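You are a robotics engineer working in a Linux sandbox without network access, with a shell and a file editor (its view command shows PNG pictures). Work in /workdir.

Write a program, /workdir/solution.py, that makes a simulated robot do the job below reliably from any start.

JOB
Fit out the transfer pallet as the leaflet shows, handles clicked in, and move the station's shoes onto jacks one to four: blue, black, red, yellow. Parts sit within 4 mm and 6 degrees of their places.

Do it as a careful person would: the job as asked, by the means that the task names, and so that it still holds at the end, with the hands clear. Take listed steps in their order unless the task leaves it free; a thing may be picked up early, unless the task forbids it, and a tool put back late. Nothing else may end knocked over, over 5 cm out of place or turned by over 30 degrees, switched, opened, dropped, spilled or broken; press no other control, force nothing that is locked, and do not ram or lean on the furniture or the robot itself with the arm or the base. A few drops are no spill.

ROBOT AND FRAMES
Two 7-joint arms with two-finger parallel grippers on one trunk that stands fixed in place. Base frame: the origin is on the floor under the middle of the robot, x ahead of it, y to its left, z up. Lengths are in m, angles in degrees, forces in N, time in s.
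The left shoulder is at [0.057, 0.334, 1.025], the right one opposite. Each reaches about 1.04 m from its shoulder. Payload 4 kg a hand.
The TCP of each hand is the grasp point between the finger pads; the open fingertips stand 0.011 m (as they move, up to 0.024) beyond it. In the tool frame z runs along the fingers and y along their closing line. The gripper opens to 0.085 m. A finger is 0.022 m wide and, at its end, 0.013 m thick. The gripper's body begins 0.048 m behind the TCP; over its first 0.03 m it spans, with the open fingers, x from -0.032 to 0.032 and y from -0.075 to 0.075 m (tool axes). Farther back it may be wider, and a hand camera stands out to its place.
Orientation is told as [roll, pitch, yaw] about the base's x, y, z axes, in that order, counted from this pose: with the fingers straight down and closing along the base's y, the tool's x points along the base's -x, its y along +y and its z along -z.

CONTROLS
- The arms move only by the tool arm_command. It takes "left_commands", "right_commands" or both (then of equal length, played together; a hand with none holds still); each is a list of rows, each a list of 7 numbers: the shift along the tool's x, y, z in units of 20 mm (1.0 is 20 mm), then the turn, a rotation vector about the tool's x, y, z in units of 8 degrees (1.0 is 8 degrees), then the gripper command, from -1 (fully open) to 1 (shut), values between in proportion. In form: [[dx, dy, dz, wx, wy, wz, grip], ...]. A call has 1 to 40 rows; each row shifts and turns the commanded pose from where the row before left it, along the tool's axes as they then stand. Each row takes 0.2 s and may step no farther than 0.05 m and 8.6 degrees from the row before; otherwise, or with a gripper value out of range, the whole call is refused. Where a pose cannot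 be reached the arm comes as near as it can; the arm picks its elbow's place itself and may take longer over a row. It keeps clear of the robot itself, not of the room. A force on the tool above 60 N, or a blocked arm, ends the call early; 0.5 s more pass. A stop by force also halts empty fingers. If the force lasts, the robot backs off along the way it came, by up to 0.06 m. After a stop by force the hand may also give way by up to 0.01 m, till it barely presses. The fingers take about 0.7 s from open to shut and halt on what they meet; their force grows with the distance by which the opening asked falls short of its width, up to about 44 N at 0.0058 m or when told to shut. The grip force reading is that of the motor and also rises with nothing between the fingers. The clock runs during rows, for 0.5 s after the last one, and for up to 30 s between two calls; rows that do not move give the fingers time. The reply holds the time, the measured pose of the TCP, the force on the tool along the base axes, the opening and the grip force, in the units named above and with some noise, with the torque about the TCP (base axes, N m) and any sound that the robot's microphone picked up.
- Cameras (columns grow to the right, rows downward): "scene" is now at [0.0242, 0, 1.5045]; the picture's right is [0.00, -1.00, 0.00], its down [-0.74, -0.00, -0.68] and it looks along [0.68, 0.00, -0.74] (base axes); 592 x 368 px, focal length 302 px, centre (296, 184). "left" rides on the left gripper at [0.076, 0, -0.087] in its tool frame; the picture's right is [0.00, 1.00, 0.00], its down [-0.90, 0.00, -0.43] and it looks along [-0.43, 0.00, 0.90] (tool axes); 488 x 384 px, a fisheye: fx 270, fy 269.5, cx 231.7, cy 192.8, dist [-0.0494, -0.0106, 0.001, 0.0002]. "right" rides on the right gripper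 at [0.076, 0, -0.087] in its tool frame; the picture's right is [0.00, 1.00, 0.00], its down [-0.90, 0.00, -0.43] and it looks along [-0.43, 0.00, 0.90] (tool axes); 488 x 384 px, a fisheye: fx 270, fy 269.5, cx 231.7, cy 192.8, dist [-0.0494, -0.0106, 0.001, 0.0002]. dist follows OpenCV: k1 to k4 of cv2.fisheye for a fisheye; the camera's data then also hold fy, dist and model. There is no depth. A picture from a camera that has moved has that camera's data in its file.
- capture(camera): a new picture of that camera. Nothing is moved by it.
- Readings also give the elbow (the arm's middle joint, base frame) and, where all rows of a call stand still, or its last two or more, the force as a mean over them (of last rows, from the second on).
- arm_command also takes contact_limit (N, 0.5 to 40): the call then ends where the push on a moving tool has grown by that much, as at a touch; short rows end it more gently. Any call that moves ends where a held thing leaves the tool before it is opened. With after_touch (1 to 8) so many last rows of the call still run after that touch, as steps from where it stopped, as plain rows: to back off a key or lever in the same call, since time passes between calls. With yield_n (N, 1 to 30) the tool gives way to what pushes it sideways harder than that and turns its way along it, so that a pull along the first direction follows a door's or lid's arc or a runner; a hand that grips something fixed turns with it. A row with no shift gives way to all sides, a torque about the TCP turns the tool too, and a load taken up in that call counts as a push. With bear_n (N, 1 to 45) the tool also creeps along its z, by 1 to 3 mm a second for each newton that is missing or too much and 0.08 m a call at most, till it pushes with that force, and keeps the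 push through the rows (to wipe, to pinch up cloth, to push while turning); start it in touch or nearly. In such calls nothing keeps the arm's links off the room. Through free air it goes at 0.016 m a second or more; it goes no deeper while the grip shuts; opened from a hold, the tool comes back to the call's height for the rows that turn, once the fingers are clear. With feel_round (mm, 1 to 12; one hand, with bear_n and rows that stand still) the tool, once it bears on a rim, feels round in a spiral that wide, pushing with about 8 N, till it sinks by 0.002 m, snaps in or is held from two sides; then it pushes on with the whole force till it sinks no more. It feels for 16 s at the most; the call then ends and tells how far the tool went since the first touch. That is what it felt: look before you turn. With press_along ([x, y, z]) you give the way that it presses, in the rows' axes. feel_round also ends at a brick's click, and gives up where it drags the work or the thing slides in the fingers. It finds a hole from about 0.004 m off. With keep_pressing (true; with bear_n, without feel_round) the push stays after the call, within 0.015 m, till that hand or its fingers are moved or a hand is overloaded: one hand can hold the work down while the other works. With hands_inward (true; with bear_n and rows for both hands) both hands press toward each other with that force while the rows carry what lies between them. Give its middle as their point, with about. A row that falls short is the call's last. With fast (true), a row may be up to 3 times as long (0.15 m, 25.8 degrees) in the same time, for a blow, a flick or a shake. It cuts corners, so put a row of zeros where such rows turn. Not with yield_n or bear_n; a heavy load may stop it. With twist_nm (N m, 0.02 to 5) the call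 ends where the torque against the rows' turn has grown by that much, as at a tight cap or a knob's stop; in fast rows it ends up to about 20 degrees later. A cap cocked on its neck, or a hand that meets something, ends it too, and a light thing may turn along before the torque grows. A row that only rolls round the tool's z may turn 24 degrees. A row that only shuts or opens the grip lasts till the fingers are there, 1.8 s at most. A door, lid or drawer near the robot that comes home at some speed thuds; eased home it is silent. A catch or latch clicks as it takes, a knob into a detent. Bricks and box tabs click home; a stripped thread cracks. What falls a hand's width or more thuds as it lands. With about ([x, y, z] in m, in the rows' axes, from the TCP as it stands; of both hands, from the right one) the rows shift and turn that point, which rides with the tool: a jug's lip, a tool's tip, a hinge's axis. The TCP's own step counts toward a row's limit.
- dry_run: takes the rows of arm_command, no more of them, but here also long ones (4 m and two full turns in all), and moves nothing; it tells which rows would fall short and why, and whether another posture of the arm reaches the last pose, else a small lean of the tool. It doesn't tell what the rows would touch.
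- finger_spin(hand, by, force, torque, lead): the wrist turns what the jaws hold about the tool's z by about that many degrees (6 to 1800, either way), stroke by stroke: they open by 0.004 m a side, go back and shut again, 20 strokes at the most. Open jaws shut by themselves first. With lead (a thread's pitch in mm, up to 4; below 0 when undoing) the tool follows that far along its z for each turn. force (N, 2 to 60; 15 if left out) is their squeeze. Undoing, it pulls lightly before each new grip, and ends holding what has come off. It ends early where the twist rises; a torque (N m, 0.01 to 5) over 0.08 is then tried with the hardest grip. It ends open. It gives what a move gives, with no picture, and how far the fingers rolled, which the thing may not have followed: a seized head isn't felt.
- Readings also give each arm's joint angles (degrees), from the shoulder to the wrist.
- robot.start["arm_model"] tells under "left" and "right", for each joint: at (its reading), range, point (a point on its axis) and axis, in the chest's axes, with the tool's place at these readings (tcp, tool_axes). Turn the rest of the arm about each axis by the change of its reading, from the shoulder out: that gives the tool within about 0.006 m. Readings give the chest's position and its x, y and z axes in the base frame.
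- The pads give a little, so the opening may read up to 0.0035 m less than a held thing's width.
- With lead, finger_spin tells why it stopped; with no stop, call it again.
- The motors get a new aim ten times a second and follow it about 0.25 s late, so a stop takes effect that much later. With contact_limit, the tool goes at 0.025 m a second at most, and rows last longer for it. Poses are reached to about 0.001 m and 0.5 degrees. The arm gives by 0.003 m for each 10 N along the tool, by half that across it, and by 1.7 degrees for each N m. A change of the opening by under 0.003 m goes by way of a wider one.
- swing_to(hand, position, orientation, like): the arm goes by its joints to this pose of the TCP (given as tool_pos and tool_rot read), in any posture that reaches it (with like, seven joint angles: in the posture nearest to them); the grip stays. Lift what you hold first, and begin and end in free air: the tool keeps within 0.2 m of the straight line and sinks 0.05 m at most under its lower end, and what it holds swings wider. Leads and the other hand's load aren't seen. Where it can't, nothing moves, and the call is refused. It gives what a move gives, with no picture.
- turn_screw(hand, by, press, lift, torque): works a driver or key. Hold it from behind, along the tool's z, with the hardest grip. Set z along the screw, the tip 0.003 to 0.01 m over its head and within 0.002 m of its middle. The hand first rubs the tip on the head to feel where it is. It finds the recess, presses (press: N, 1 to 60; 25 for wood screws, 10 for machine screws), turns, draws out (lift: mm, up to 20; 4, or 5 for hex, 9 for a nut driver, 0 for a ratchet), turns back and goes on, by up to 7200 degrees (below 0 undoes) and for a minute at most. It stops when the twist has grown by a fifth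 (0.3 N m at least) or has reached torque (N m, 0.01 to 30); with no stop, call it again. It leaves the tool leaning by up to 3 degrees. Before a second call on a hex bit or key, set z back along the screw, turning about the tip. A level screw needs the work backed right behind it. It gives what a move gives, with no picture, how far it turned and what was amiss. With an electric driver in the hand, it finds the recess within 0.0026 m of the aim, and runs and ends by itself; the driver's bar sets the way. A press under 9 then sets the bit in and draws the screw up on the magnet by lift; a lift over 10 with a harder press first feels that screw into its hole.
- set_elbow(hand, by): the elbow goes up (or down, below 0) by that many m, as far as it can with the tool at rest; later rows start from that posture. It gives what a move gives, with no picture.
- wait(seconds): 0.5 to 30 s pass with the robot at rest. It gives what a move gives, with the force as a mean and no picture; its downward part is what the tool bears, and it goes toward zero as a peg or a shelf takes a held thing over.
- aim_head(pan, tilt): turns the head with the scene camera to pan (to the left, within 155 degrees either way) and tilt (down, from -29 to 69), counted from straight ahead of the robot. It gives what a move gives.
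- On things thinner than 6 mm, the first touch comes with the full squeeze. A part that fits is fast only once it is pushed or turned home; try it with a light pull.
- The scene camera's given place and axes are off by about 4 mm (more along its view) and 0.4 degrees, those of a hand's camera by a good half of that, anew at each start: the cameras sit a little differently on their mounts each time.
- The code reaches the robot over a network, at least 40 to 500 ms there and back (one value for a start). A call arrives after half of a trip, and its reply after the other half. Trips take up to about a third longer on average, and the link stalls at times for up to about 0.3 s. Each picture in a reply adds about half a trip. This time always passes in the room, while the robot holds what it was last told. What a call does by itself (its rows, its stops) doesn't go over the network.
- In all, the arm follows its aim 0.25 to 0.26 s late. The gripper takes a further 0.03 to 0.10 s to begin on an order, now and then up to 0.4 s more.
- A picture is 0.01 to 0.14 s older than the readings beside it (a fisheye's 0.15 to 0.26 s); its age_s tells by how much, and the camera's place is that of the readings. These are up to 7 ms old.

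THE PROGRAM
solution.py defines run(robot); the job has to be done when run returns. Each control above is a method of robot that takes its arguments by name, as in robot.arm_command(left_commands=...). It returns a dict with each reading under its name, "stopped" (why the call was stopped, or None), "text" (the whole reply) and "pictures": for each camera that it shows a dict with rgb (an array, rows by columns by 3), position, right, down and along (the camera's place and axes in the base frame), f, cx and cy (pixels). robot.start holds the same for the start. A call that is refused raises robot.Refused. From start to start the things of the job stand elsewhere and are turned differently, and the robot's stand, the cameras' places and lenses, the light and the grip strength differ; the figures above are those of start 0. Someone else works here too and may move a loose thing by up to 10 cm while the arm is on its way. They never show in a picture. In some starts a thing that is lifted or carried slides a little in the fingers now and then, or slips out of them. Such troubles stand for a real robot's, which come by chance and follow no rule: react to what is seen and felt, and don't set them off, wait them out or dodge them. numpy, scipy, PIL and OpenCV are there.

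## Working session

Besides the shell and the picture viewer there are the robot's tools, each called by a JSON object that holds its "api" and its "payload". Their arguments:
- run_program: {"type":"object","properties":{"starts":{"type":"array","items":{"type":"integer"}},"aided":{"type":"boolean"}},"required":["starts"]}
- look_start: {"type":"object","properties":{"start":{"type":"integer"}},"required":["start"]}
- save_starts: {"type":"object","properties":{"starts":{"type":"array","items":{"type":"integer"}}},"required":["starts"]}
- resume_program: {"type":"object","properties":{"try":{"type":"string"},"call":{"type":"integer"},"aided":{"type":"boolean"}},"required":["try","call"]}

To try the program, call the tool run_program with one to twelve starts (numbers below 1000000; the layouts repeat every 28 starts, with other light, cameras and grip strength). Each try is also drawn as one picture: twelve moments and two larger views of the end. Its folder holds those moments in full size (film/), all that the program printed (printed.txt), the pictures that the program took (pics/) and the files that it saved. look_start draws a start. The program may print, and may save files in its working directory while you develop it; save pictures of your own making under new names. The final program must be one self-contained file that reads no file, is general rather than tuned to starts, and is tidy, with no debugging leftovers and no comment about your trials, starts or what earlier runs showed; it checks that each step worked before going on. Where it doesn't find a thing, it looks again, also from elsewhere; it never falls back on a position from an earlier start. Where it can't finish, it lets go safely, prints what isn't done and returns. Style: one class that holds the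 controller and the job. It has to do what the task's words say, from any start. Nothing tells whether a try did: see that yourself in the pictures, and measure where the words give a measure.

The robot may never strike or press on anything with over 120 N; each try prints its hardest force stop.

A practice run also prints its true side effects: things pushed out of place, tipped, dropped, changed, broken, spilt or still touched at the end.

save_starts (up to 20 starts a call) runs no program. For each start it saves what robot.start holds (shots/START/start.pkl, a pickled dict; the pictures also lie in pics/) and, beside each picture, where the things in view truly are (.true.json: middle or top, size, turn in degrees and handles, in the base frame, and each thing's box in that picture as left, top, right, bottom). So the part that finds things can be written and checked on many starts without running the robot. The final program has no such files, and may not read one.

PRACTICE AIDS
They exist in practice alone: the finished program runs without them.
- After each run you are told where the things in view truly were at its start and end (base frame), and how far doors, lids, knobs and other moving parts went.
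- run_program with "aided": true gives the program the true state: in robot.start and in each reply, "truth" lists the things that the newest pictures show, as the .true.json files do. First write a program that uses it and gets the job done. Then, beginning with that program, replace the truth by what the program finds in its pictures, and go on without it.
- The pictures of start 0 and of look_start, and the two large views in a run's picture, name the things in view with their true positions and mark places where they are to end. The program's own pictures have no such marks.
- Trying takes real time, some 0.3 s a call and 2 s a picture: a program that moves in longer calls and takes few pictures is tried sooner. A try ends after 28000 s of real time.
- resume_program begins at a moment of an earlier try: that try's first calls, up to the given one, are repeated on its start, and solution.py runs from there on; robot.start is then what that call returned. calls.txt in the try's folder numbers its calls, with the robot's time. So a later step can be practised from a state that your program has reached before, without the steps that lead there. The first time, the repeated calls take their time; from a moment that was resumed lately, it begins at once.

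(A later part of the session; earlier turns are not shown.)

```bash
cd /workdir; python3 -c "
import json,pickle
for s in range(30):
    seen={}
    for c in ['scene','left','right']:
        for t in json.load(open(f'shots/{s}/pics/000_{c}.true.json'))['things']:
            seen[(t['name'],tuple(t['centre']))]=t
    T=[seen[k] for k in sorted(seen)]
    pal=[(t['centre'],t['yaw']) for t in T if 'transfer' in t['name']]
    f=lambda t:'(%.3f %.3f %.3f y%d t%d)'%(*t['centre'],t['yaw'],t['tilt'])
    print('---',s,pal, 'nshoe',sum('shoe' in t['name'] for t in T), set(t['name'] for t in T)-{'jack post','toe rest','pallet handle','small lasted shoe','transfer pallet'})
    print('  loose shoes',[f(t) for t in T if 'shoe' in t['name'] and t['centre'][2]<0.82], 'H',[f(t) for t in T if 'handle' in t['name'] and abs(t['centre'][0]-0.593)>0.002])
    print('  loose jacks',[f(t) for t in T if 'jack' in t['name'] and t['centre'][2]<0.777])
    print('  rests',[f(t) for t in T if 'toe' in t['name']])
d=pickle.load(open('shots/0/start.pkl','rb'))
print(d.keys())
print(d.get('arm_model'))
"
```

```text
--- 0 [([0.76, -0.195, 0.752], -90.0)] nshoe 4 set()
  loose shoes ['(0.811 0.449 0.763 y-136 t79)'] H []
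  loose jacks ['(0.593 0.455 0.774 y14 t0)']
  rests ['(0.525 -0.123 0.788 y36 t0)', '(0.527 0.104 0.788 y41 t0)', '(0.544 -0.376 0.788 y-138 t0)', '(0.554 0.344 0.788 y145 t0)']
--- 1 [([0.76, -0.245, 0.752], -90.0)] nshoe 4 set()
  loose shoes ['(0.763 0.381 0.774 y-104 t26)'] H []
  loose jacks ['(0.545 0.230 0.774 y-175 t0)', '(0.551 0.411 0.774 y-124 t0)', '(0.670 0.437 0.774 y-92 t0)']
  rests ['(0.539 -0.216 0.788 y-82 t0)', '(0.546 -0.385 0.788 y-113 t0)', '(0.551 -0.088 0.788 y168 t0)', '(0.555 -0.051 0.788 y-172 t0)']
--- 2 [([0.76, -0.345, 0.752], -90.0)] nshoe 4 set()
  loose shoes ['(0.749 0.283 0.771 y-64 t81)'] H []
  loose jacks ['(0.550 0.117 0.774 y-141 t0)', '(0.552 -0.102 0.774 y162 t0)', '(0.569 0.284 0.774 y162 t0)', '(0.658 0.333 0.774 y153 t0)']
  rests ['(0.523 -0.345 0.788 y-69 t0)', '(0.548 -0.392 0.788 y60 t0)', '(0.633 -0.288 0.788 y166 t0)', '(0.633 -0.122 0.788 y-29 t0)']
--- 3 [] nshoe 4 set()
  loose shoes ['(0.825 0.425 0.772 y20 t32)'] H []
  loose jacks ['(0.610 0.429 0.774 y-175 t0)']
  rests ['(0.527 0.030 0.788 y-15 t0)', '(0.531 0.183 0.788 y-65 t0)', '(0.549 -0.337 0.788 y16 t0)', '(0.638 -0.160 0.788 y-39 t0)']
--- 4 [([0.76, -0.195, 0.752], -90.0)] nshoe 4 set()
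  loose shoes ['(0.840 0.507 0.763 y164 t79)'] H []
  loose jacks ['(0.586 0.418 0.774 y-126 t0)']
  rests ['(0.532 -0.066 0.788 y-97 t0)', '(0.535 -0.360 0.788 y168 t0)', '(0.556 -0.116 0.788 y108 t0)', '(0.629 0.012 0.788 y104 t0)']
--- 5 [([0.76, -0.295, 0.752], -90.0)] nshoe 4 set()
  loose shoes ['(0.786 0.393 0.769 y43 t89)'] H []
  loose jacks ['(0.626 0.329 0.774 y-165 t0)']
  rests ['(0.524 -0.316 0.788 y92 t0)', '(0.526 -0.006 0.788 y60 t0)', '(0.551 -0.058 0.788 y169 t0)', '(0.554 -0.491 0.788 y27 t0)']
--- 6 [([0.76, -0.245, 0.752], -90.0)] nshoe 4 set()
  loose shoes ['(0.769 0.392 0.772 y-167 t32)'] H []
  loose jacks ['(0.543 0.077 0.774 y-1 t0)', '(0.543 0.313 0.774 y-155 t0)', '(0.639 0.396 0.774 y26 t0)']
  rests ['(0.537 -0.296 0.788 y-160 t0)', '(0.541 -0.193 0.788 y-168 t0)', '(0.542 -0.053 0.788 y74 t0)', '(0.640 -0.335 0.788 y94 t0)']
--- 7 [([0.76, -0.245, 0.752], -90.0)] nshoe 4 set()
  loose shoes ['(0.839 0.429 0.765 y-51 t78)'] H []
  loose jacks ['(0.695 0.436 0.774 y103 t0)']
  rests ['(0.520 -0.239 0.788 y129 t0)', '(0.526 0.042 0.788 y158 t0)', '(0.527 0.115 0.788 y149 t0)', '(0.644 0.227 0.788 y96 t0)']
--- 8 [] nshoe 4 set()
  loose shoes ['(0.545 0.212 0.772 y-101 t32)', '(0.813 0.433 0.763 y167 t79)'] H []
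  loose jacks ['(0.539 -0.051 0.774 y164 t0)', '(0.539 0.043 0.774 y159 t0)', '(0.639 0.422 0.774 y-112 t0)', '(0.658 0.315 0.774 y144 t0)']
  rests ['(0.636 0.097 0.788 y-9 t0)', '(0.637 -0.251 0.788 y-106 t0)', '(0.640 -0.071 0.788 y103 t0)', '(0.655 -0.002 0.788 y6 t0)']
--- 9 [] nshoe 4 set()
  loose shoes ['(0.765 0.501 0.765 y1 t78)'] H []
  loose jacks ['(0.532 0.337 0.774 y170 t0)', '(0.549 0.124 0.774 y-120 t0)', '(0.558 0.448 0.774 y22 t0)', '(0.653 0.470 0.774 y62 t0)']
  rests ['(0.522 0.029 0.788 y129 t0)', '(0.546 -0.388 0.788 y-114 t0)', '(0.630 0.078 0.788 y33 t0)', '(0.712 0.044 0.788 y177 t0)']
--- 10 [([0.76, -0.245, 0.752], -90.0)] nshoe 4 set()
  loose shoes ['(0.740 0.449 0.769 y52 t89)'] H []
  loose jacks ['(0.642 0.454 0.774 y19 t0)']
  rests ['(0.524 0.137 0.788 y-180 t0)', '(0.550 -0.043 0.788 y-53 t0)', '(0.575 -0.478 0.788 y-54 t0)', '(0.635 -0.219 0.788 y-117 t0)']
--- 11 [([0.76, -0.245, 0.752], -90.0)] nshoe 4 set()
  loose shoes [] H []
  loose jacks ['(0.541 0.018 0.774 y18 t0)', '(0.551 0.290 0.774 y170 t0)', '(0.571 0.415 0.774 y-57 t0)', '(0.738 0.436 0.774 y44 t0)']
  rests ['(0.530 -0.272 0.788 y-142 t0)', '(0.630 -0.304 0.788 y17 t0)', '(0.631 0.264 0.788 y53 t0)', '(0.633 0.031 0.788 y123 t0)']
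--- 12 [] nshoe 4 set()
  loose shoes [] H []
  loose jacks ['(0.553 0.237 0.774 y27 t0)', '(0.657 0.446 0.774 y-110 t0)']
  rests ['(0.549 0.010 0.788 y59 t0)', '(0.560 -0.043 0.788 y89 t0)', '(0.633 -0.108 0.788 y-85 t0)', '(0.640 -0.238 0.788 y-110 t0)']
--- 13 [] nshoe 4 set()
  loose shoes ['(0.735 0.373 0.771 y-52 t81)'] H []
  loose jacks ['(0.532 -0.234 0.774 y-180 t0)', '(0.537 0.238 0.774 y22 t0)', '(0.570 0.355 0.774 y-80 t0)']
  rests ['(0.527 -0.008 0.788 y160 t0)', '(0.552 0.051 0.788 y63 t0)', '(0.631 -0.213 0.788 y-24 t0)', '(0.639 0.054 0.788 y-72 t0)']
--- 14 [] nshoe 4 set()
  loose shoes ['(0.617 0.388 0.772 y-159 t32)'] H []
  loose jacks ['(0.548 0.228 0.774 y51 t0)']
  rests ['(0.535 -0.322 0.788 y165 t0)', '(0.536 0.003 0.788 y-82 t0)', '(0.543 -0.079 0.788 y-67 t0)', '(0.552 -0.190 0.788 y-101 t0)']
--- 15 [([0.76, -0.245, 0.752], -90.0)] nshoe 4 set()
  loose shoes ['(0.699 0.381 0.772 y-177 t32)'] H []
  loose jacks ['(0.536 -0.092 0.774 y-15 t0)', '(0.551 0.275 0.774 y26 t0)', '(0.554 0.170 0.774 y-180 t0)', '(0.630 0.073 0.774 y-171 t0)']
  rests ['(0.525 -0.004 0.788 y-157 t0)', '(0.542 -0.251 0.788 y-169 t0)', '(0.552 -0.192 0.788 y37 t0)', '(0.634 -0.226 0.788 y89 t0)']
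--- 16 [([0.76, -0.245, 0.752], -90.0)] nshoe 4 set()
  loose shoes ['(0.841 0.435 0.765 y-63 t78)'] H []
  loose jacks ['(0.546 0.055 0.774 y-13 t0)', '(0.554 0.268 0.774 y-161 t0)', '(0.581 0.438 0.774 y-156 t0)', '(0.634 0.041 0.774 y-176 t0)']
  rests ['(0.529 0.165 0.788 y88 t0)', '(0.536 -0.355 0.788 y-115 t0)', '(0.542 -0.281 0.788 y-16 t0)', '(0.638 -0.078 0.788 y-34 t0)']
--- 17 [([0.76, -0.195, 0.752], -90.0)] nshoe 4 set()
  loose shoes [] H []
  loose jacks ['(0.553 -0.051 0.774 y160 t0)', '(0.567 0.433 0.774 y48 t0)']
  rests ['(0.542 -0.288 0.788 y7 t0)', '(0.546 0.070 0.788 y-10 t0)', '(0.630 0.012 0.788 y-173 t0)', '(0.634 0.290 0.788 y-81 t0)']
--- 18 [([0.76, -0.245, 0.752], -90.0)] nshoe 4 set()
  loose shoes [] H []
  loose jacks ['(0.705 0.417 0.774 y143 t0)']
  rests ['(0.551 -0.150 0.788 y64 t0)', '(0.558 0.023 0.788 y99 t0)', '(0.618 -0.519 0.788 y124 t0)', '(0.643 -0.035 0.788 y98 t0)']
--- 19 [([0.76, -0.295, 0.752], -90.0)] nshoe 4 set()
  loose shoes ['(0.734 0.349 0.782 y-48 t7)'] H []
  loose jacks ['(0.532 0.196 0.774 y-12 t0)', '(0.565 0.367 0.774 y-65 t0)']
  rests ['(0.517 -0.302 0.788 y72 t0)', '(0.527 -0.012 0.788 y-133 t0)', '(0.532 -0.061 0.788 y-1 t0)', '(0.629 -0.089 0.788 y-120 t0)']
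--- 20 [([0.76, -0.145, 0.752], -90.0)] nshoe 4 set()
  loose shoes [] H []
  loose jacks ['(0.543 0.237 0.774 y-77 t0)', '(0.548 0.395 0.774 y-130 t0)', '(0.637 0.084 0.774 y0 t0)']
  rests ['(0.534 0.070 0.788 y92 t0)', '(0.544 -0.250 0.788 y135 t0)', '(0.544 -0.142 0.788 y29 t0)', '(0.639 -0.131 0.788 y115 t0)']
--- 21 [([0.76, -0.245, 0.752], -90.0)] nshoe 4 set()
  loose shoes ['(0.726 0.402 0.772 y-171 t32)'] H []
  loose jacks ['(0.552 0.228 0.774 y-175 t0)', '(0.604 0.365 0.774 y54 t0)']
  rests ['(0.531 0.058 0.788 y-103 t0)', '(0.540 -0.189 0.788 y91 t0)', '(0.634 -0.324 0.788 y66 t0)', '(0.636 -0.037 0.788 y26 t0)']
--- 22 [([0.76, -0.345, 0.752], -90.0)] nshoe 4 set()
  loose shoes ['(0.759 0.364 0.765 y15 t78)'] H []
  loose jacks ['(0.548 0.112 0.774 y111 t0)', '(0.555 0.329 0.774 y-74 t0)', '(0.637 0.323 0.774 y109 t0)']
  rests ['(0.515 -0.015 0.788 y-79 t0)', '(0.516 -0.182 0.788 y79 t0)', '(0.533 0.035 0.788 y-23 t0)', '(0.546 -0.079 0.788 y33 t0)']
--- 23 [] nshoe 4 set()
  loose shoes ['(0.693 0.365 0.772 y-179 t32)'] H []
  loose jacks ['(0.551 0.006 0.774 y-22 t0)', '(0.566 0.356 0.774 y116 t0)', '(0.636 0.246 0.774 y90 t0)']
  rests ['(0.548 -0.140 0.788 y-150 t0)', '(0.551 -0.357 0.788 y83 t0)', '(0.552 -0.231 0.788 y-41 t0)', '(0.634 -0.324 0.788 y-175 t0)']
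--- 24 [([0.76, -0.195, 0.752], -90.0)] nshoe 4 set()
  loose shoes ['(0.772 0.445 0.772 y172 t32)'] H []
  loose jacks ['(0.541 0.222 0.774 y-32 t0)', '(0.544 0.060 0.774 y-171 t0)', '(0.559 0.467 0.774 y-22 t0)']
  rests ['(0.527 -0.197 0.788 y5 t0)', '(0.547 -0.034 0.788 y13 t0)', '(0.551 -0.288 0.788 y-141 t0)', '(0.634 -0.244 0.788 y-25 t0)']
--- 25 [([0.76, -0.245, 0.752], -90.0)] nshoe 4 set()
  loose shoes [] H []
  loose jacks ['(0.542 0.260 0.774 y-168 t0)', '(0.629 0.439 0.774 y89 t0)']
  rests ['(0.523 0.034 0.788 y16 t0)', '(0.535 0.091 0.788 y95 t0)', '(0.629 -0.100 0.788 y-126 t0)', '(0.636 -0.246 0.788 y-21 t0)']
--- 26 [([0.76, -0.345, 0.752], -90.0)] nshoe 4 set()
  loose shoes ['(0.745 0.284 0.774 y-146 t26)'] H []
  loose jacks ['(0.548 0.271 0.774 y87 t0)', '(0.629 0.342 0.774 y122 t0)']
  rests ['(0.519 -0.082 0.788 y-62 t0)', '(0.528 -0.334 0.788 y-120 t0)', '(0.545 -0.204 0.788 y115 t0)', '(0.646 -0.451 0.788 y-88 t0)']
--- 27 [([0.76, -0.145, 0.752], -90.0)] nshoe 4 set()
  loose shoes ['(0.712 0.546 0.765 y-1 t78)'] H []
  loose jacks ['(0.548 0.136 0.774 y60 t0)', '(0.575 0.459 0.774 y119 t0)']
  rests ['(0.529 0.259 0.788 y64 t0)', '(0.541 0.002 0.788 y150 t0)', '(0.556 -0.165 0.788 y-20 t0)', '(0.639 -0.112 0.788 y122 t0)']
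--- 28 [] nshoe 4 set()
  loose shoes ['(0.811 0.449 0.763 y-136 t79)'] H []
  loose jacks ['(0.593 0.455 0.774 y14 t0)']
  rests ['(0.525 -0.123 0.788 y36 t0)', '(0.527 0.104 0.788 y41 t0)', '(0.544 -0.376 0.788 y-138 t0)', '(0.554 0.344 0.788 y145 t0)']
--- 29 [([0.76, -0.245, 0.752], -90.0)] nshoe 4 set()
  loose shoes ['(0.763 0.381 0.774 y-104 t26)'] H []
  loose jacks ['(0.545 0.230 0.774 y-175 t0)', '(0.551 0.411 0.774 y-124 t0)', '(0.670 0.437 0.774 y-92 t0)']
  rests ['(0.539 -0.216 0.788 y-82 t0)', '(0.546 -0.385 0.788 y-113 t0)', '(0.551 -0.088 0.788 y168 t0)', '(0.555 -0.051 0.788 y-172 t0)']
dict_keys(['stopped', 'text', 't', 'left_tool_pos', 'left_tool_rot', 'left_wrist_force', 'left_wrist_torque', 'left_gripper_width', 'left_grasp_force', 'left_joint angles', 'left_elbow', 'right_tool_pos', 'right_tool_rot', 'right_wrist_force', 'right_wrist_torque', 'right_gripper_width', 'right_grasp_force', 'right_joint angles', 'right_elbow', 'chest position', 'chest axes', 'head pan, tilt', 'pictures'])
None
```

```bash
mkdir -p /workdir/dev; cd /workdir; cat > dev/lib0.py <<'EOF'
import pickle, time
import numpy as np
from scipy.spatial.transform import Rotation as Rot
R0 = np.diag([-1.0, 1.0, -1.0])
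def ori(roll=0, pitch=0, yaw=0):
    return Rot.from_euler('xyz', [roll, pitch, yaw], degrees=True).as_matrix() @ R0
def rpy(R):
    return Rot.from_matrix(R @ R0).as_euler('xyz', degrees=True)
class X:
    def __init__(s, robot):
        s.r = robot; s.last = robot.start; s.n = 0
        s.cmd = {h: s.pose(h) for h in ('left', 'right')}
        s.grip = {'left': -1.0, 'right': -1.0}
    def pose(s, h):
        return np.array(s.last[h + '_tool_pos']), ori(*s.last[h + '_tool_rot'])
    def rows(s, h, p, R, step=0.045, ang=8.0, grip=None, frm=None):
        p0, Ra = frm or s.cmd[h]
        rv = Rot.from_matrix(Ra.T @ R).as_rotvec()
        n = int(max(1, np.ceil(np.linalg.norm(p - p0) / step), np.ceil(np.degrees(np.linalg.norm(rv)) / ang)))
        g = s.grip[h] if grip is None else grip
        out = []
        for i in range(n):
            Ri = Ra @ Rot.from_rotvec(rv * i / n).as_matrix()
            out.append(list(Ri.T @ (p - p0) / n / 0.02) + list(np.degrees(rv) / n / 8) + [g])
        return [[float(v) for v in r] for r in out]
    def move(s, h, p, R=None, step=0.045, ang=8.0, grip=None, show=True, **kw):
        p = np.array(p, float); R = s.cmd[h][1] if R is None else R
        rows = s.rows(h, p, R, step, ang, grip)
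        if grip is not None: s.grip[h] = grip
        for i in range(0, len(rows), 40):
            s.last = s.r.arm_command(**{h + '_commands': rows[i:i + 40]}, **kw)
            if s.last['stopped']: break
        s.cmd[h] = (p, R)
        if s.last['stopped'] or kw: s.cmd[h] = s.pose(h)
        if show: s.say(h, p)
        return s.last
    def say(s, h, p=None):
        L = s.last
        print(h, 't', L['t'], 'aim', None if p is None else np.round(p, 4), 'at', L[h + '_tool_pos'], L[h + '_tool_rot'], 'F', L[h + '_wrist_force'], 'w', L[h + '_gripper_width'], 'gf', L[h + '_grasp_force'], 'stop', L['stopped'], 'pics', list((L.get('pictures') or {}).keys()))
        extra = [l for l in L['text'].split('\n') if not l.startswith(('t:', 'left_', 'right_', 'chest', 'head'))]
        if extra: print('    ', extra)
    def snap(s, cam, name):
        rep = s.r.capture(camera=cam)
        pic = dict(rep['pictures'][cam]); pic['truth'] = rep.get('truth')
        pic['readings'] = {k: v for k, v in rep.items() if k not in ('pictures', 'truth')}
        pickle.dump(pic, open(name + '.pkl', 'wb'))
        return pic
EOF
cat > dev/e1.py <<'EOF'
def run(robot):
    x = X(robot)
    print(robot.start.keys()); print(robot.start.get('arm_model')); print(robot.start.get('truth'))
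    print([m for m in dir(robot) if not m.startswith('_')])
    x.move('left', [0.45, 0.45, 1.1], ori())
    print(x.last['text']); print(x.last.keys())
    x.move('right', [0.45, -0.5, 1.1], ori())
    x.snap('scene', 'scene_a')
    x.move('right', [0.75, -0.1, 1.05], ori(0, -30, 0))
    x.snap('right', 'leaf_a')
    x.move('right', [0.85, -0.1, 1.0], ori(0, -30, 0))
    x.snap('right', 'leaf_b')
    x.move('right', [0.72, -0.195, 0.93], ori(0, 0, 0))
    x.snap('right', 'pal_a')
    x.move('right', [0.72, -0.30, 0.88], ori(0, 0, 0))
    x.snap('right', 'pal_b')
    x.move('right', [0.72, -0.09, 0.88], ori(0, 0, 0))
    x.snap('right', 'pal_c')
    x.move('right', [0.58, -0.27, 0.90], ori(0, 0, 0))
    x.snap('right', 'han_a')
    x.move('left', [0.58, 0.25, 0.90], ori(0, 0, 0))
    x.snap('left', 'jack_a')
    x.move('left', [0.58, 0.45, 0.88], ori(0, 0, 0))
    x.snap('left', 'jack_b')
    x.move('left', [0.75, 0.42, 0.93], ori(0, 0, 0))
    x.snap('left', 'shoe_a')
    x.move('left', [0.75, 0.25, 0.95], ori(0, 0, 0))
    x.snap('left', 'shoe_b')
EOF
cat dev/lib0.py dev/e1.py > solution.py
```

```text
(no output)
```

{"api": "run_program", "payload": {"starts": [0], "aided": true}}

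```text
start 0: the program ran to its end; ended at 31 s after 23 calls; force stops 0; side effects: none; picture: runs/004_start0/film.png
truly, at the start (base frame, m): jack post middle [0.593, 0.455, 0.774], turned 14.0 degrees; toe rest middle [0.525, -0.123, 0.788], turned 36.0 degrees; jack post middle [0.593, 0.28, 0.778], turned -90.0 degrees; toe rest middle [0.554, 0.344, 0.788], turned 145.0 degrees; jack post middle [0.593, 0.21, 0.778], turned -90.0 degrees; toe rest middle [0.544, -0.376, 0.788], turned -138.0 degrees; jack post middle [0.593, 0.14, 0.778], turned -90.0 degrees; toe rest middle [0.527, 0.104, 0.788], turned 41.0 degrees; small lasted shoe middle [0.811, 0.449, 0.763], turned -136.0 degrees; small lasted shoe middle [0.759, 0.281, 0.828], turned 180.0 degrees; small lasted shoe middle [0.759, 0.193, 0.828], turned 180.0 degrees; small lasted shoe middle [0.759, 0.105, 0.828], turned 180.0 degrees; pallet handle middle [0.593, -0.205, 0.774], turned 0.0 degrees; pallet handle middle [0.593, -0.33, 0.774], turned 0.0 degrees; transfer pallet middle [0.76, -0.195, 0.752], turned -90.0 degrees
truly, at the end (base frame, m): jack post middle [0.593, 0.455, 0.774], turned 14.0 degrees; toe rest middle [0.525, -0.123, 0.788], turned 36.0 degrees; jack post middle [0.593, 0.28, 0.778], turned -90.0 degrees; toe rest middle [0.554, 0.344, 0.788], turned 145.0 degrees; jack post middle [0.593, 0.21, 0.778], turned -90.0 degrees; toe rest middle [0.544, -0.376, 0.788], turned -138.0 degrees; jack post middle [0.593, 0.14, 0.778], turned -90.0 degrees; toe rest middle [0.527, 0.104, 0.788], turned 41.0 degrees; small lasted shoe middle [0.811, 0.449, 0.763], turned -136.0 degrees; small lasted shoe middle [0.759, 0.281, 0.828], turned 180.0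 degrees; small lasted shoe middle [0.759, 0.193, 0.828], turned 180.0 degrees; small lasted shoe middle [0.759, 0.105, 0.828], turned 180.0 degrees; pallet handle middle [0.593, -0.205, 0.774], turned 0.0 degrees; pallet handle middle [0.593, -0.33, 0.774], turned 0.0 degrees; transfer pallet middle [0.76, -0.195, 0.752], turned -90.0 degrees
sition', 'chest axes', 'head pan, tilt', 'truth', 'pictures'])
right t 6.6 aim [ 0.45 -0.5   1.1 ] at [0.4519, -0.4985, 1.0987] [0.0, 0.0, 0.1] F [-0.6, 0.4, 1.2] w 0.0851 gf 0.1 stop None pics []
     ["right joints allow a turn about the tool's z of: [360.0, -20.0]"]
right t 10.6 aim [ 0.75 -0.1   1.05] at [0.7509, -0.1015, 1.0494] [0.0, -30.0, -0.2] F [-0.4, -0.4, 0.4] w 0.0851 gf 0.1 stop None pics []
     ["right joints allow a turn about the tool's z of: [350.0, -40.0]"]
right t 12.7 aim [ 0.85 -0.1   1.  ] at [0.8514, -0.1004, 0.9998] [-0.1, -30.0, -0.2] F [-0.2, -0.1, 0.3] w 0.0851 gf 0.1 stop None pics []
     ["right joints allow a turn about the tool's z of: [330.0, -20.0]"]
right t 14.4 aim [ 0.72  -0.195  0.93 ] at [0.7214, -0.1966, 0.9312] [0.0, -0.4, 0.0] F [-0.8, -0.2, -0.8] w 0.0851 gf 0.0 stop None pics []
     ["right joints allow a turn about the tool's z of: [340.0, -20.0]"]
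right t 15.8 aim [ 0.72 -0.3   0.88] at [0.7212, -0.3018, 0.8802] [0.3, -0.1, 0.1] F [-1.5, 0.5, 0.9] w 0.0851 gf 0.2 stop None pics []
     ["right joints allow a turn about the tool's z of: [360.0, -20.0]"]
right t 17.6 aim [ 0.72 -0.09  0.88] at [0.7202, -0.0921, 0.8803] [-0.1, 0.0, -0.1] F [-0.2, -1.6, 0.2] w 0.0851 gf 0.1 stop None pics []
     ["right joints allow a turn about the tool's z of: [330.0, -20.0]"]
right t 19.8 aim [ 0.58 -0.27  0.9 ] at [0.58, -0.2715, 0.9009] [0.2, -0.3, 0.2] F [0.1, -0.4, 0.9] w 0.0851 gf 0.0 stop None pics []
     ["right joints allow a turn about the tool's z of: [360.0, -50.0]"]
left t 22.7 aim [0.58 0.25 0.9 ] at [0.583, 0.2502, 0.9005] [0.0, -0.1, 0.0] F [-0.2, -0.2, -0.3] w 0.0856 gf 0.1 stop None pics []
     ["left joints allow a turn about the tool's z of: [50.0, -360.0]"]
left t 24.7 aim [0.58 0.45 0.88] at [0.5807, 0.4516, 0.8822] [0.0, 0.0, 0.1] F [-0.3, -0.2, -0.4] w 0.0856 gf 0.0 stop None pics []
     ["left joints allow a turn about the tool's z of: [20.0, -360.0]"]
left t 28.1 aim [0.75 0.42 0.93] at [0.7436, 0.4226, 0.9303] [0.1, -0.1, 0.0] F [-0.7, -0.2, 1.1] w 0.0856 gf 0.0 stop None pics []
     ['left hand out of reach, approached as far as the arm can: row 4 (row 4: joint 7 at its end (1 is at the shoulder); short by 0.007 m and 0.0 degrees)', "left joints allow a turn about the tool's z of: [0.0, -350.0]"]
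left t 30.4 aim [0.75 0.25 0.95] at [0.7447, 0.2528, 0.9491] [0.0, 0.0, 0.0] F [0.0, 0.1, 0.1] w 0.0856 gf 0.1 stop None pics []
     ["left joints allow a turn about the tool's z of: [10.0, -340.0]"]
```

```bash
cd /workdir; ls -R runs/004_start0 | head -60; head -c 6000 runs/004_start0/printed.txt | cut -c1-3000; cat runs/004_start0/calls.txt | head
```

```text
runs/004_start0:
calls.txt
film
film.png
han_a.pkl
jack_a.pkl
jack_b.pkl
leaf_a.pkl
leaf_b.pkl
pal_a.pkl
pal_b.pkl
pal_c.pkl
pics
printed.txt
scene_a.pkl
shoe_a.pkl
shoe_b.pkl
solution.py

runs/004_start0/film:
00_0s.png
01_7s.png
02_7s.png
03_7s.png
04_7s.png
05_13s.png
06_13s.png
07_20s.png
08_20s.png
09_28s.png
10_28s.png
11_31s.png

runs/004_start0/pics:
000_left.json
000_left.png
000_right.json
000_right.png
000_scene.json
000_scene.png
004_scene.json
004_scene.png
006_right.json
006_right.png
009_right.json
009_right.png
011_right.json
011_right.png
013_right.json
013_right.png
015_right.json
015_right.png
018_right.json
018_right.png
020_left.json
020_left.png
022_left.json
022_left.png
025_left.json
025_left.png
dict_keys(['stopped', 'text', 't', 'left_tool_pos', 'left_tool_rot', 'left_wrist_force', 'left_wrist_torque', 'left_gripper_width', 'left_grasp_force', 'left_joint angles', 'left_elbow', 'right_tool_pos', 'right_tool_rot', 'right_wrist_force', 'right_wrist_torque', 'right_gripper_width', 'right_grasp_force', 'right_joint angles', 'right_elbow', 'chest position', 'chest axes', 'head pan, tilt', 'truth', 'pictures', 'arm_model'])
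{'left': {'at': [-33.18, 27.24, -68.31, 78.75, 25.24, 90.42, 147.45], 'range': [[-175.0, 175.0], [-126.0, 126.0], [-175.0, 175.0], [2.0, 145.0], [-175.0, 175.0], [-117.0, 117.0], [-175.0, 175.0]], 'point': [[0.06, 0.33, -0.1284], [0.0571, 0.3345, 0.0], [0.1342, 0.3925, 0.187], [0.2116, 0.4404, 0.3768], [0.3843, 0.3235, 0.3811], [0.4735, 0.2664, 0.3819], [0.4736, 0.2664, 0.2145]], 'axis': [[0.0, 0.0, -1.0], [-0.5473, 0.8369, 0.0], [0.3831, 0.2505, 0.8891], [0.4892, 0.7614, -0.4253], [0.8432, -0.5375, 0.0076], [0.5375, 0.8433, 0.0012], [0.0009, 0.0009, -1.0]], 'slides': [False, False, False, False, False, False, False], 'tcp': [0.4737, 0.2665, 0.0724], 'tool_axes': [[-1.0, -0.0007, -0.0009], [-0.0007, 1.0, 0.0009], [0.0009, 0.0009, -1.0]]}, 'right': {'at': [18.47, 23.14, -21.24, 77.42, 8.26, 80.89, 140.61], 'range': [[-175.0, 175.0], [-126.0, 126.0], [-175.0, 175.0], [2.0, 145.0], [-175.0, 175.0], [-117.0, 117.0], [-175.0, 175.0]], 'point': [[0.06, -0.33, -0.1284], [0.0617, -0.3351, 0.0], [0.1421, -0.315, 0.1935], [0.2166, -0.2838, 0.3878], [0.3717, -0.1481, 0.356], [0.4524, -0.0815, 0.3393], [0.4524, -0.0812, 0.1719]], 'axis': [[0.0, 0.0, 1.0], [-0.3168, 0.9485, 0.0], [-0.3727, -0.1245, -0.9196], [-0.6112, 0.7786, 0.1423], [-0.7626, -0.6274, 0.1571], [-0.6353, 0.7723, 0.0004], [-0.0007, -0.0011, 1.0]], 'slides': [False, False, False, False, False, False, False], 'tcp': [0.4525, -0.081, 0.0298], 'tool_axes': [[-1.0, -0.0008, -0.0007], [-0.0008, 1.0, 0.0011], [0.0007, 0.0011, -1.0]]}}
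[{'name': 'jack post', 'centre': [0.593, 0.455, 0.774], 'size': [0.036, 0.068, 0.067], 'yaw': 14.0, 'tilt': 0, 'foot_top_z': [0.74, 0.807]}, {'name': 'toe rest', 'centre': [0.525, -0.123, 0.788], 'size': [0.03, 0.012, 0.097], 'yaw': 36.0, 'tilt': 0, 'foot_top_z': [0.74, 0.837]}, {'name': 'jack post', 'centre': [0.593, 0.28, 0.778], 'size': [0.036, 0.068, 0.067], 'yaw': -90.0, 'tilt': 0, 'foot_top_z': [0.744, 0.811]}, {'name': 'toe rest', 'centre': [0.554, 0.344, 0.788], 'size': [0.03, 0.012, 0.097], 'yaw': 145.0, 'tilt': 0, 'foot_top_z': [0.74, 0.837]}, {'name': 'jack post', 'centre': [0.593, 0.21, 0.778], 'size': [0.036, 0.068, 0.067], 'yaw': -90.0, 'tilt': 0, 'foot_top_z': [0.744, 0.811]}, {'name': 'toe rest', 'centre': [0.544, -0.376, 0.788], 'size': [0.03, 0.012, 0.097], 'yaw': -138.0, 'tilt': 0, 'foot_top_z': [0.74, 0.837]}, {'name': 'jack post', 'centre': [0.593, 0.14, 0.778], 'size': [0.036, 0.068, 0.067], 'yaw': -90.0, 'tilt': 0, 'foot_top_z': [0.744, 0.811]}, {'name': 'toe rest', 'centre': [0.527, 0.104, 0.788], 'size': [0.03, 0.012, 0.097], 'yaw': 41.0, 'tilt': 0, 'foot_top_z': [0.74, 0.837]}, {'name': 'small lasted shoe', 'centre': [0.811, 0.449, 0.763], 'size': [0.182, 0.064, 0.087], 'yaw': -136.0, 'tilt': 79, 'foot_top_z': [0.714, 0.811]}, {'name': 'small lasted shoe', 'centre': [0.759, 0.281, 0.828], 'size': [0.182, 0.064, 0.087], 'yaw': 180.0, 'tilt': 0, 'foot_top_z': [0.784, 0.872]}, {'name': 'small lasted shoe', 'centre': [0.759, 0.193, 0.828], 'size': [0.182, 0.064, 0.087], 'yaw': 180.0, 'tilt': 0, 'foot_top_z': [0.784, 0.872]}, {'name': 'small lasted shoe', 'centre': [0.759, 0.105, 0.828], 'size': [0.182, 0.064, 0.087], 'yaw': 180.0, 'tilt': 0, 'foot_top_z': [0.784, 0.872]}, {'name': 'pallet handle', 'centre': [0.593, -0.205, 0.774], 'size': [0.014, 0.096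, 0.061], 'yaw': 0.0, 'tilt': 0, 'foot_top_z': [0.744, 0.805]}, {'name': 'pallet handle', 'centre': [0.593, -0.33, 0.774], 'size': [0.014, 0.096, 0.061], 'yaw': 0.0, 'tilt': 0, 'foot_top_z': [0.744, 0.805]}, {'name': 'transfer pallet', 'centre': [0.76, -0.195, 0.752], 'size': [0.43, 0.184, 0.024], 'yaw': -90.0, 'tilt': 0, 'foot_top_z': [0.74, 0.764]}]
['Refused', 'start']
left t 2.6 aim [0.45 0.45 1.1 ] at [0.4512, 0.4498, 1.0995] [0.1, 0.0, 0.0] F [-0.5, -0.2, -0.4] w 0.0856 gf 0.1 stop None pics []
     ["left joints allow a turn about the tool's z of: [30.0, -360.0]"]
t: 2.6
left_tool_pos: [0.4512, 0.4498, 1.0995]
left_tool_rot: [0.1, 0.0, 0.0]
left_wrist_force: [-0.5, -0.2, -0.4]
left_wrist_torque: [0.01, -0.01, -0.05]
left_gripper_width: 0.0856
left_grasp_force: 0.1
left_joint angles: [-63.0, 30.5, -78.4, 80.0, 29.9, 92.8, 168.0]
left_elbow: [0.1468, 0.5203, 1.3915]
right_tool_pos: [0.4524, -0.0804, 1.0551]
right_tool_rot: [0.1, 0.0, 0.1]
right_wrist_force: [0.7, 0.4, -0.3]
right_wrist_torque: [-0.02, 0.0, -0.03]
right_gripper_width: 0.0851
right_grasp_force: 0.0
right_joint angles: [18.5, 23.2, -21.2, 77.4, 8.3, 80.9, 140.6]
right_elbow: [0.215, -0.2844, 1.4109]
left joints allow a turn about the tool's z of: [30.0, -360.0]
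chest position: [-0.0004, -0.0013, 1.025]
chest axes: [[1.0, 0.0, 0.0], [0.0, 1.0, 0.0], [0.0, 0.0, 1.0]]
head pan, tilt: [0.0, 47.4]
dict_keys(['stopped', 'text', 't', 'left_tool_pos', 'left_tool_rot', 'left_wrist_force', 'left_wrist_torque', 'left_gripper_width', 'left_grasp_force', 'left_joint angles', 'left_elbow', 'right_tool_pos', 'right_tool_rot', 'right_wrist_force', 'right_wrist_torque', 'right_gripper_width', 'right_grasp_force', 'right_joint angles', 'right_elbow', "left joints allow a turn about the tool's z of", 'chest position', 'chest axes', 'head pan, tilt', 'truth', 'pictures'])
right t 6.6 aim [ 0.45 -0.5   1.1 ] at [0.4519, -0.4985, 1.0987] [0.0, 0.0, 0.1] F [-0.6, 0.4, 1.2] w 0.0851 gf 0.1 stop None pics []
     ["right joints allow a turn about the tool's z of: [360.0, -20.0]"]
right t 10.6 aim [ 0.75 -0.1   1.05] at [0.7509, -0.1015, 1.0494] [0.0, -30.0, -0.2] F [-0.4, -0.4, 0.4] w 0.0851 gf 0.1 stop None pics []
     ["right joints allow a turn about the tool's z of: [3
1 2.6 s arm_command
2 6.6 s arm_command
3 6.7 s capture
4 10.6 s arm_command
5 10.6 s capture
6 12.7 s arm_command
7 12.8 s capture
8 14.4 s arm_command
9 14.6 s capture
10 15.8 s arm_command
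```

```bash
cd /workdir; cat > dev/show.py <<'EOF'
import sys,pickle,cv2,numpy as np
# usage: show.py out scale cols file[:x0,y0,x1,y1][@rot] ...
out,scale,cols=sys.argv[1],float(sys.argv[2]),int(sys.argv[3])
ims=[]
for a in sys.argv[4:]:
    rot=a.endswith('@'); a=a.rstrip('@')
    f,_,c=a.partition(':')
    im=pickle.load(open(f,'rb'))['rgb'][...,::-1] if f.endswith('pkl') else cv2.imread(f)
    if c:
        x0,y0,x1,y1=map(int,c.split(',')); im=im[y0:y1,x0:x1]
    if rot: im=im[::-1,::-1]
    ims.append(cv2.resize(np.ascontiguousarray(im),None,fx=scale,fy=scale,interpolation=cv2.INTER_CUBIC))
H=max(i.shape[0] for i in ims);W=max(i.shape[1] for i in ims)
rows=(len(ims)+cols-1)//cols
g=np.zeros((rows*H,cols*W,3),np.uint8)
for k,i in enumerate(ims): g[k//cols*H:k//cols*H+i.shape[0],k%cols*W:k%cols*W+i.shape[1]]=i
cv2.imwrite(out,g)
EOF
R=runs/004_start0; python3 dev/show.py view/a.png 2 2 $R/leaf_a.pkl@ $R/leaf_b.pkl@ $R/pal_a.pkl@ $R/han_a.pkl@;  python3 dev/show.py view/b.png 2 2 $R/jack_a.pkl@ $R/jack_b.pkl@ $R/shoe_a.pkl@ $R/shoe_b.pkl@
```

```text
(no output)
```

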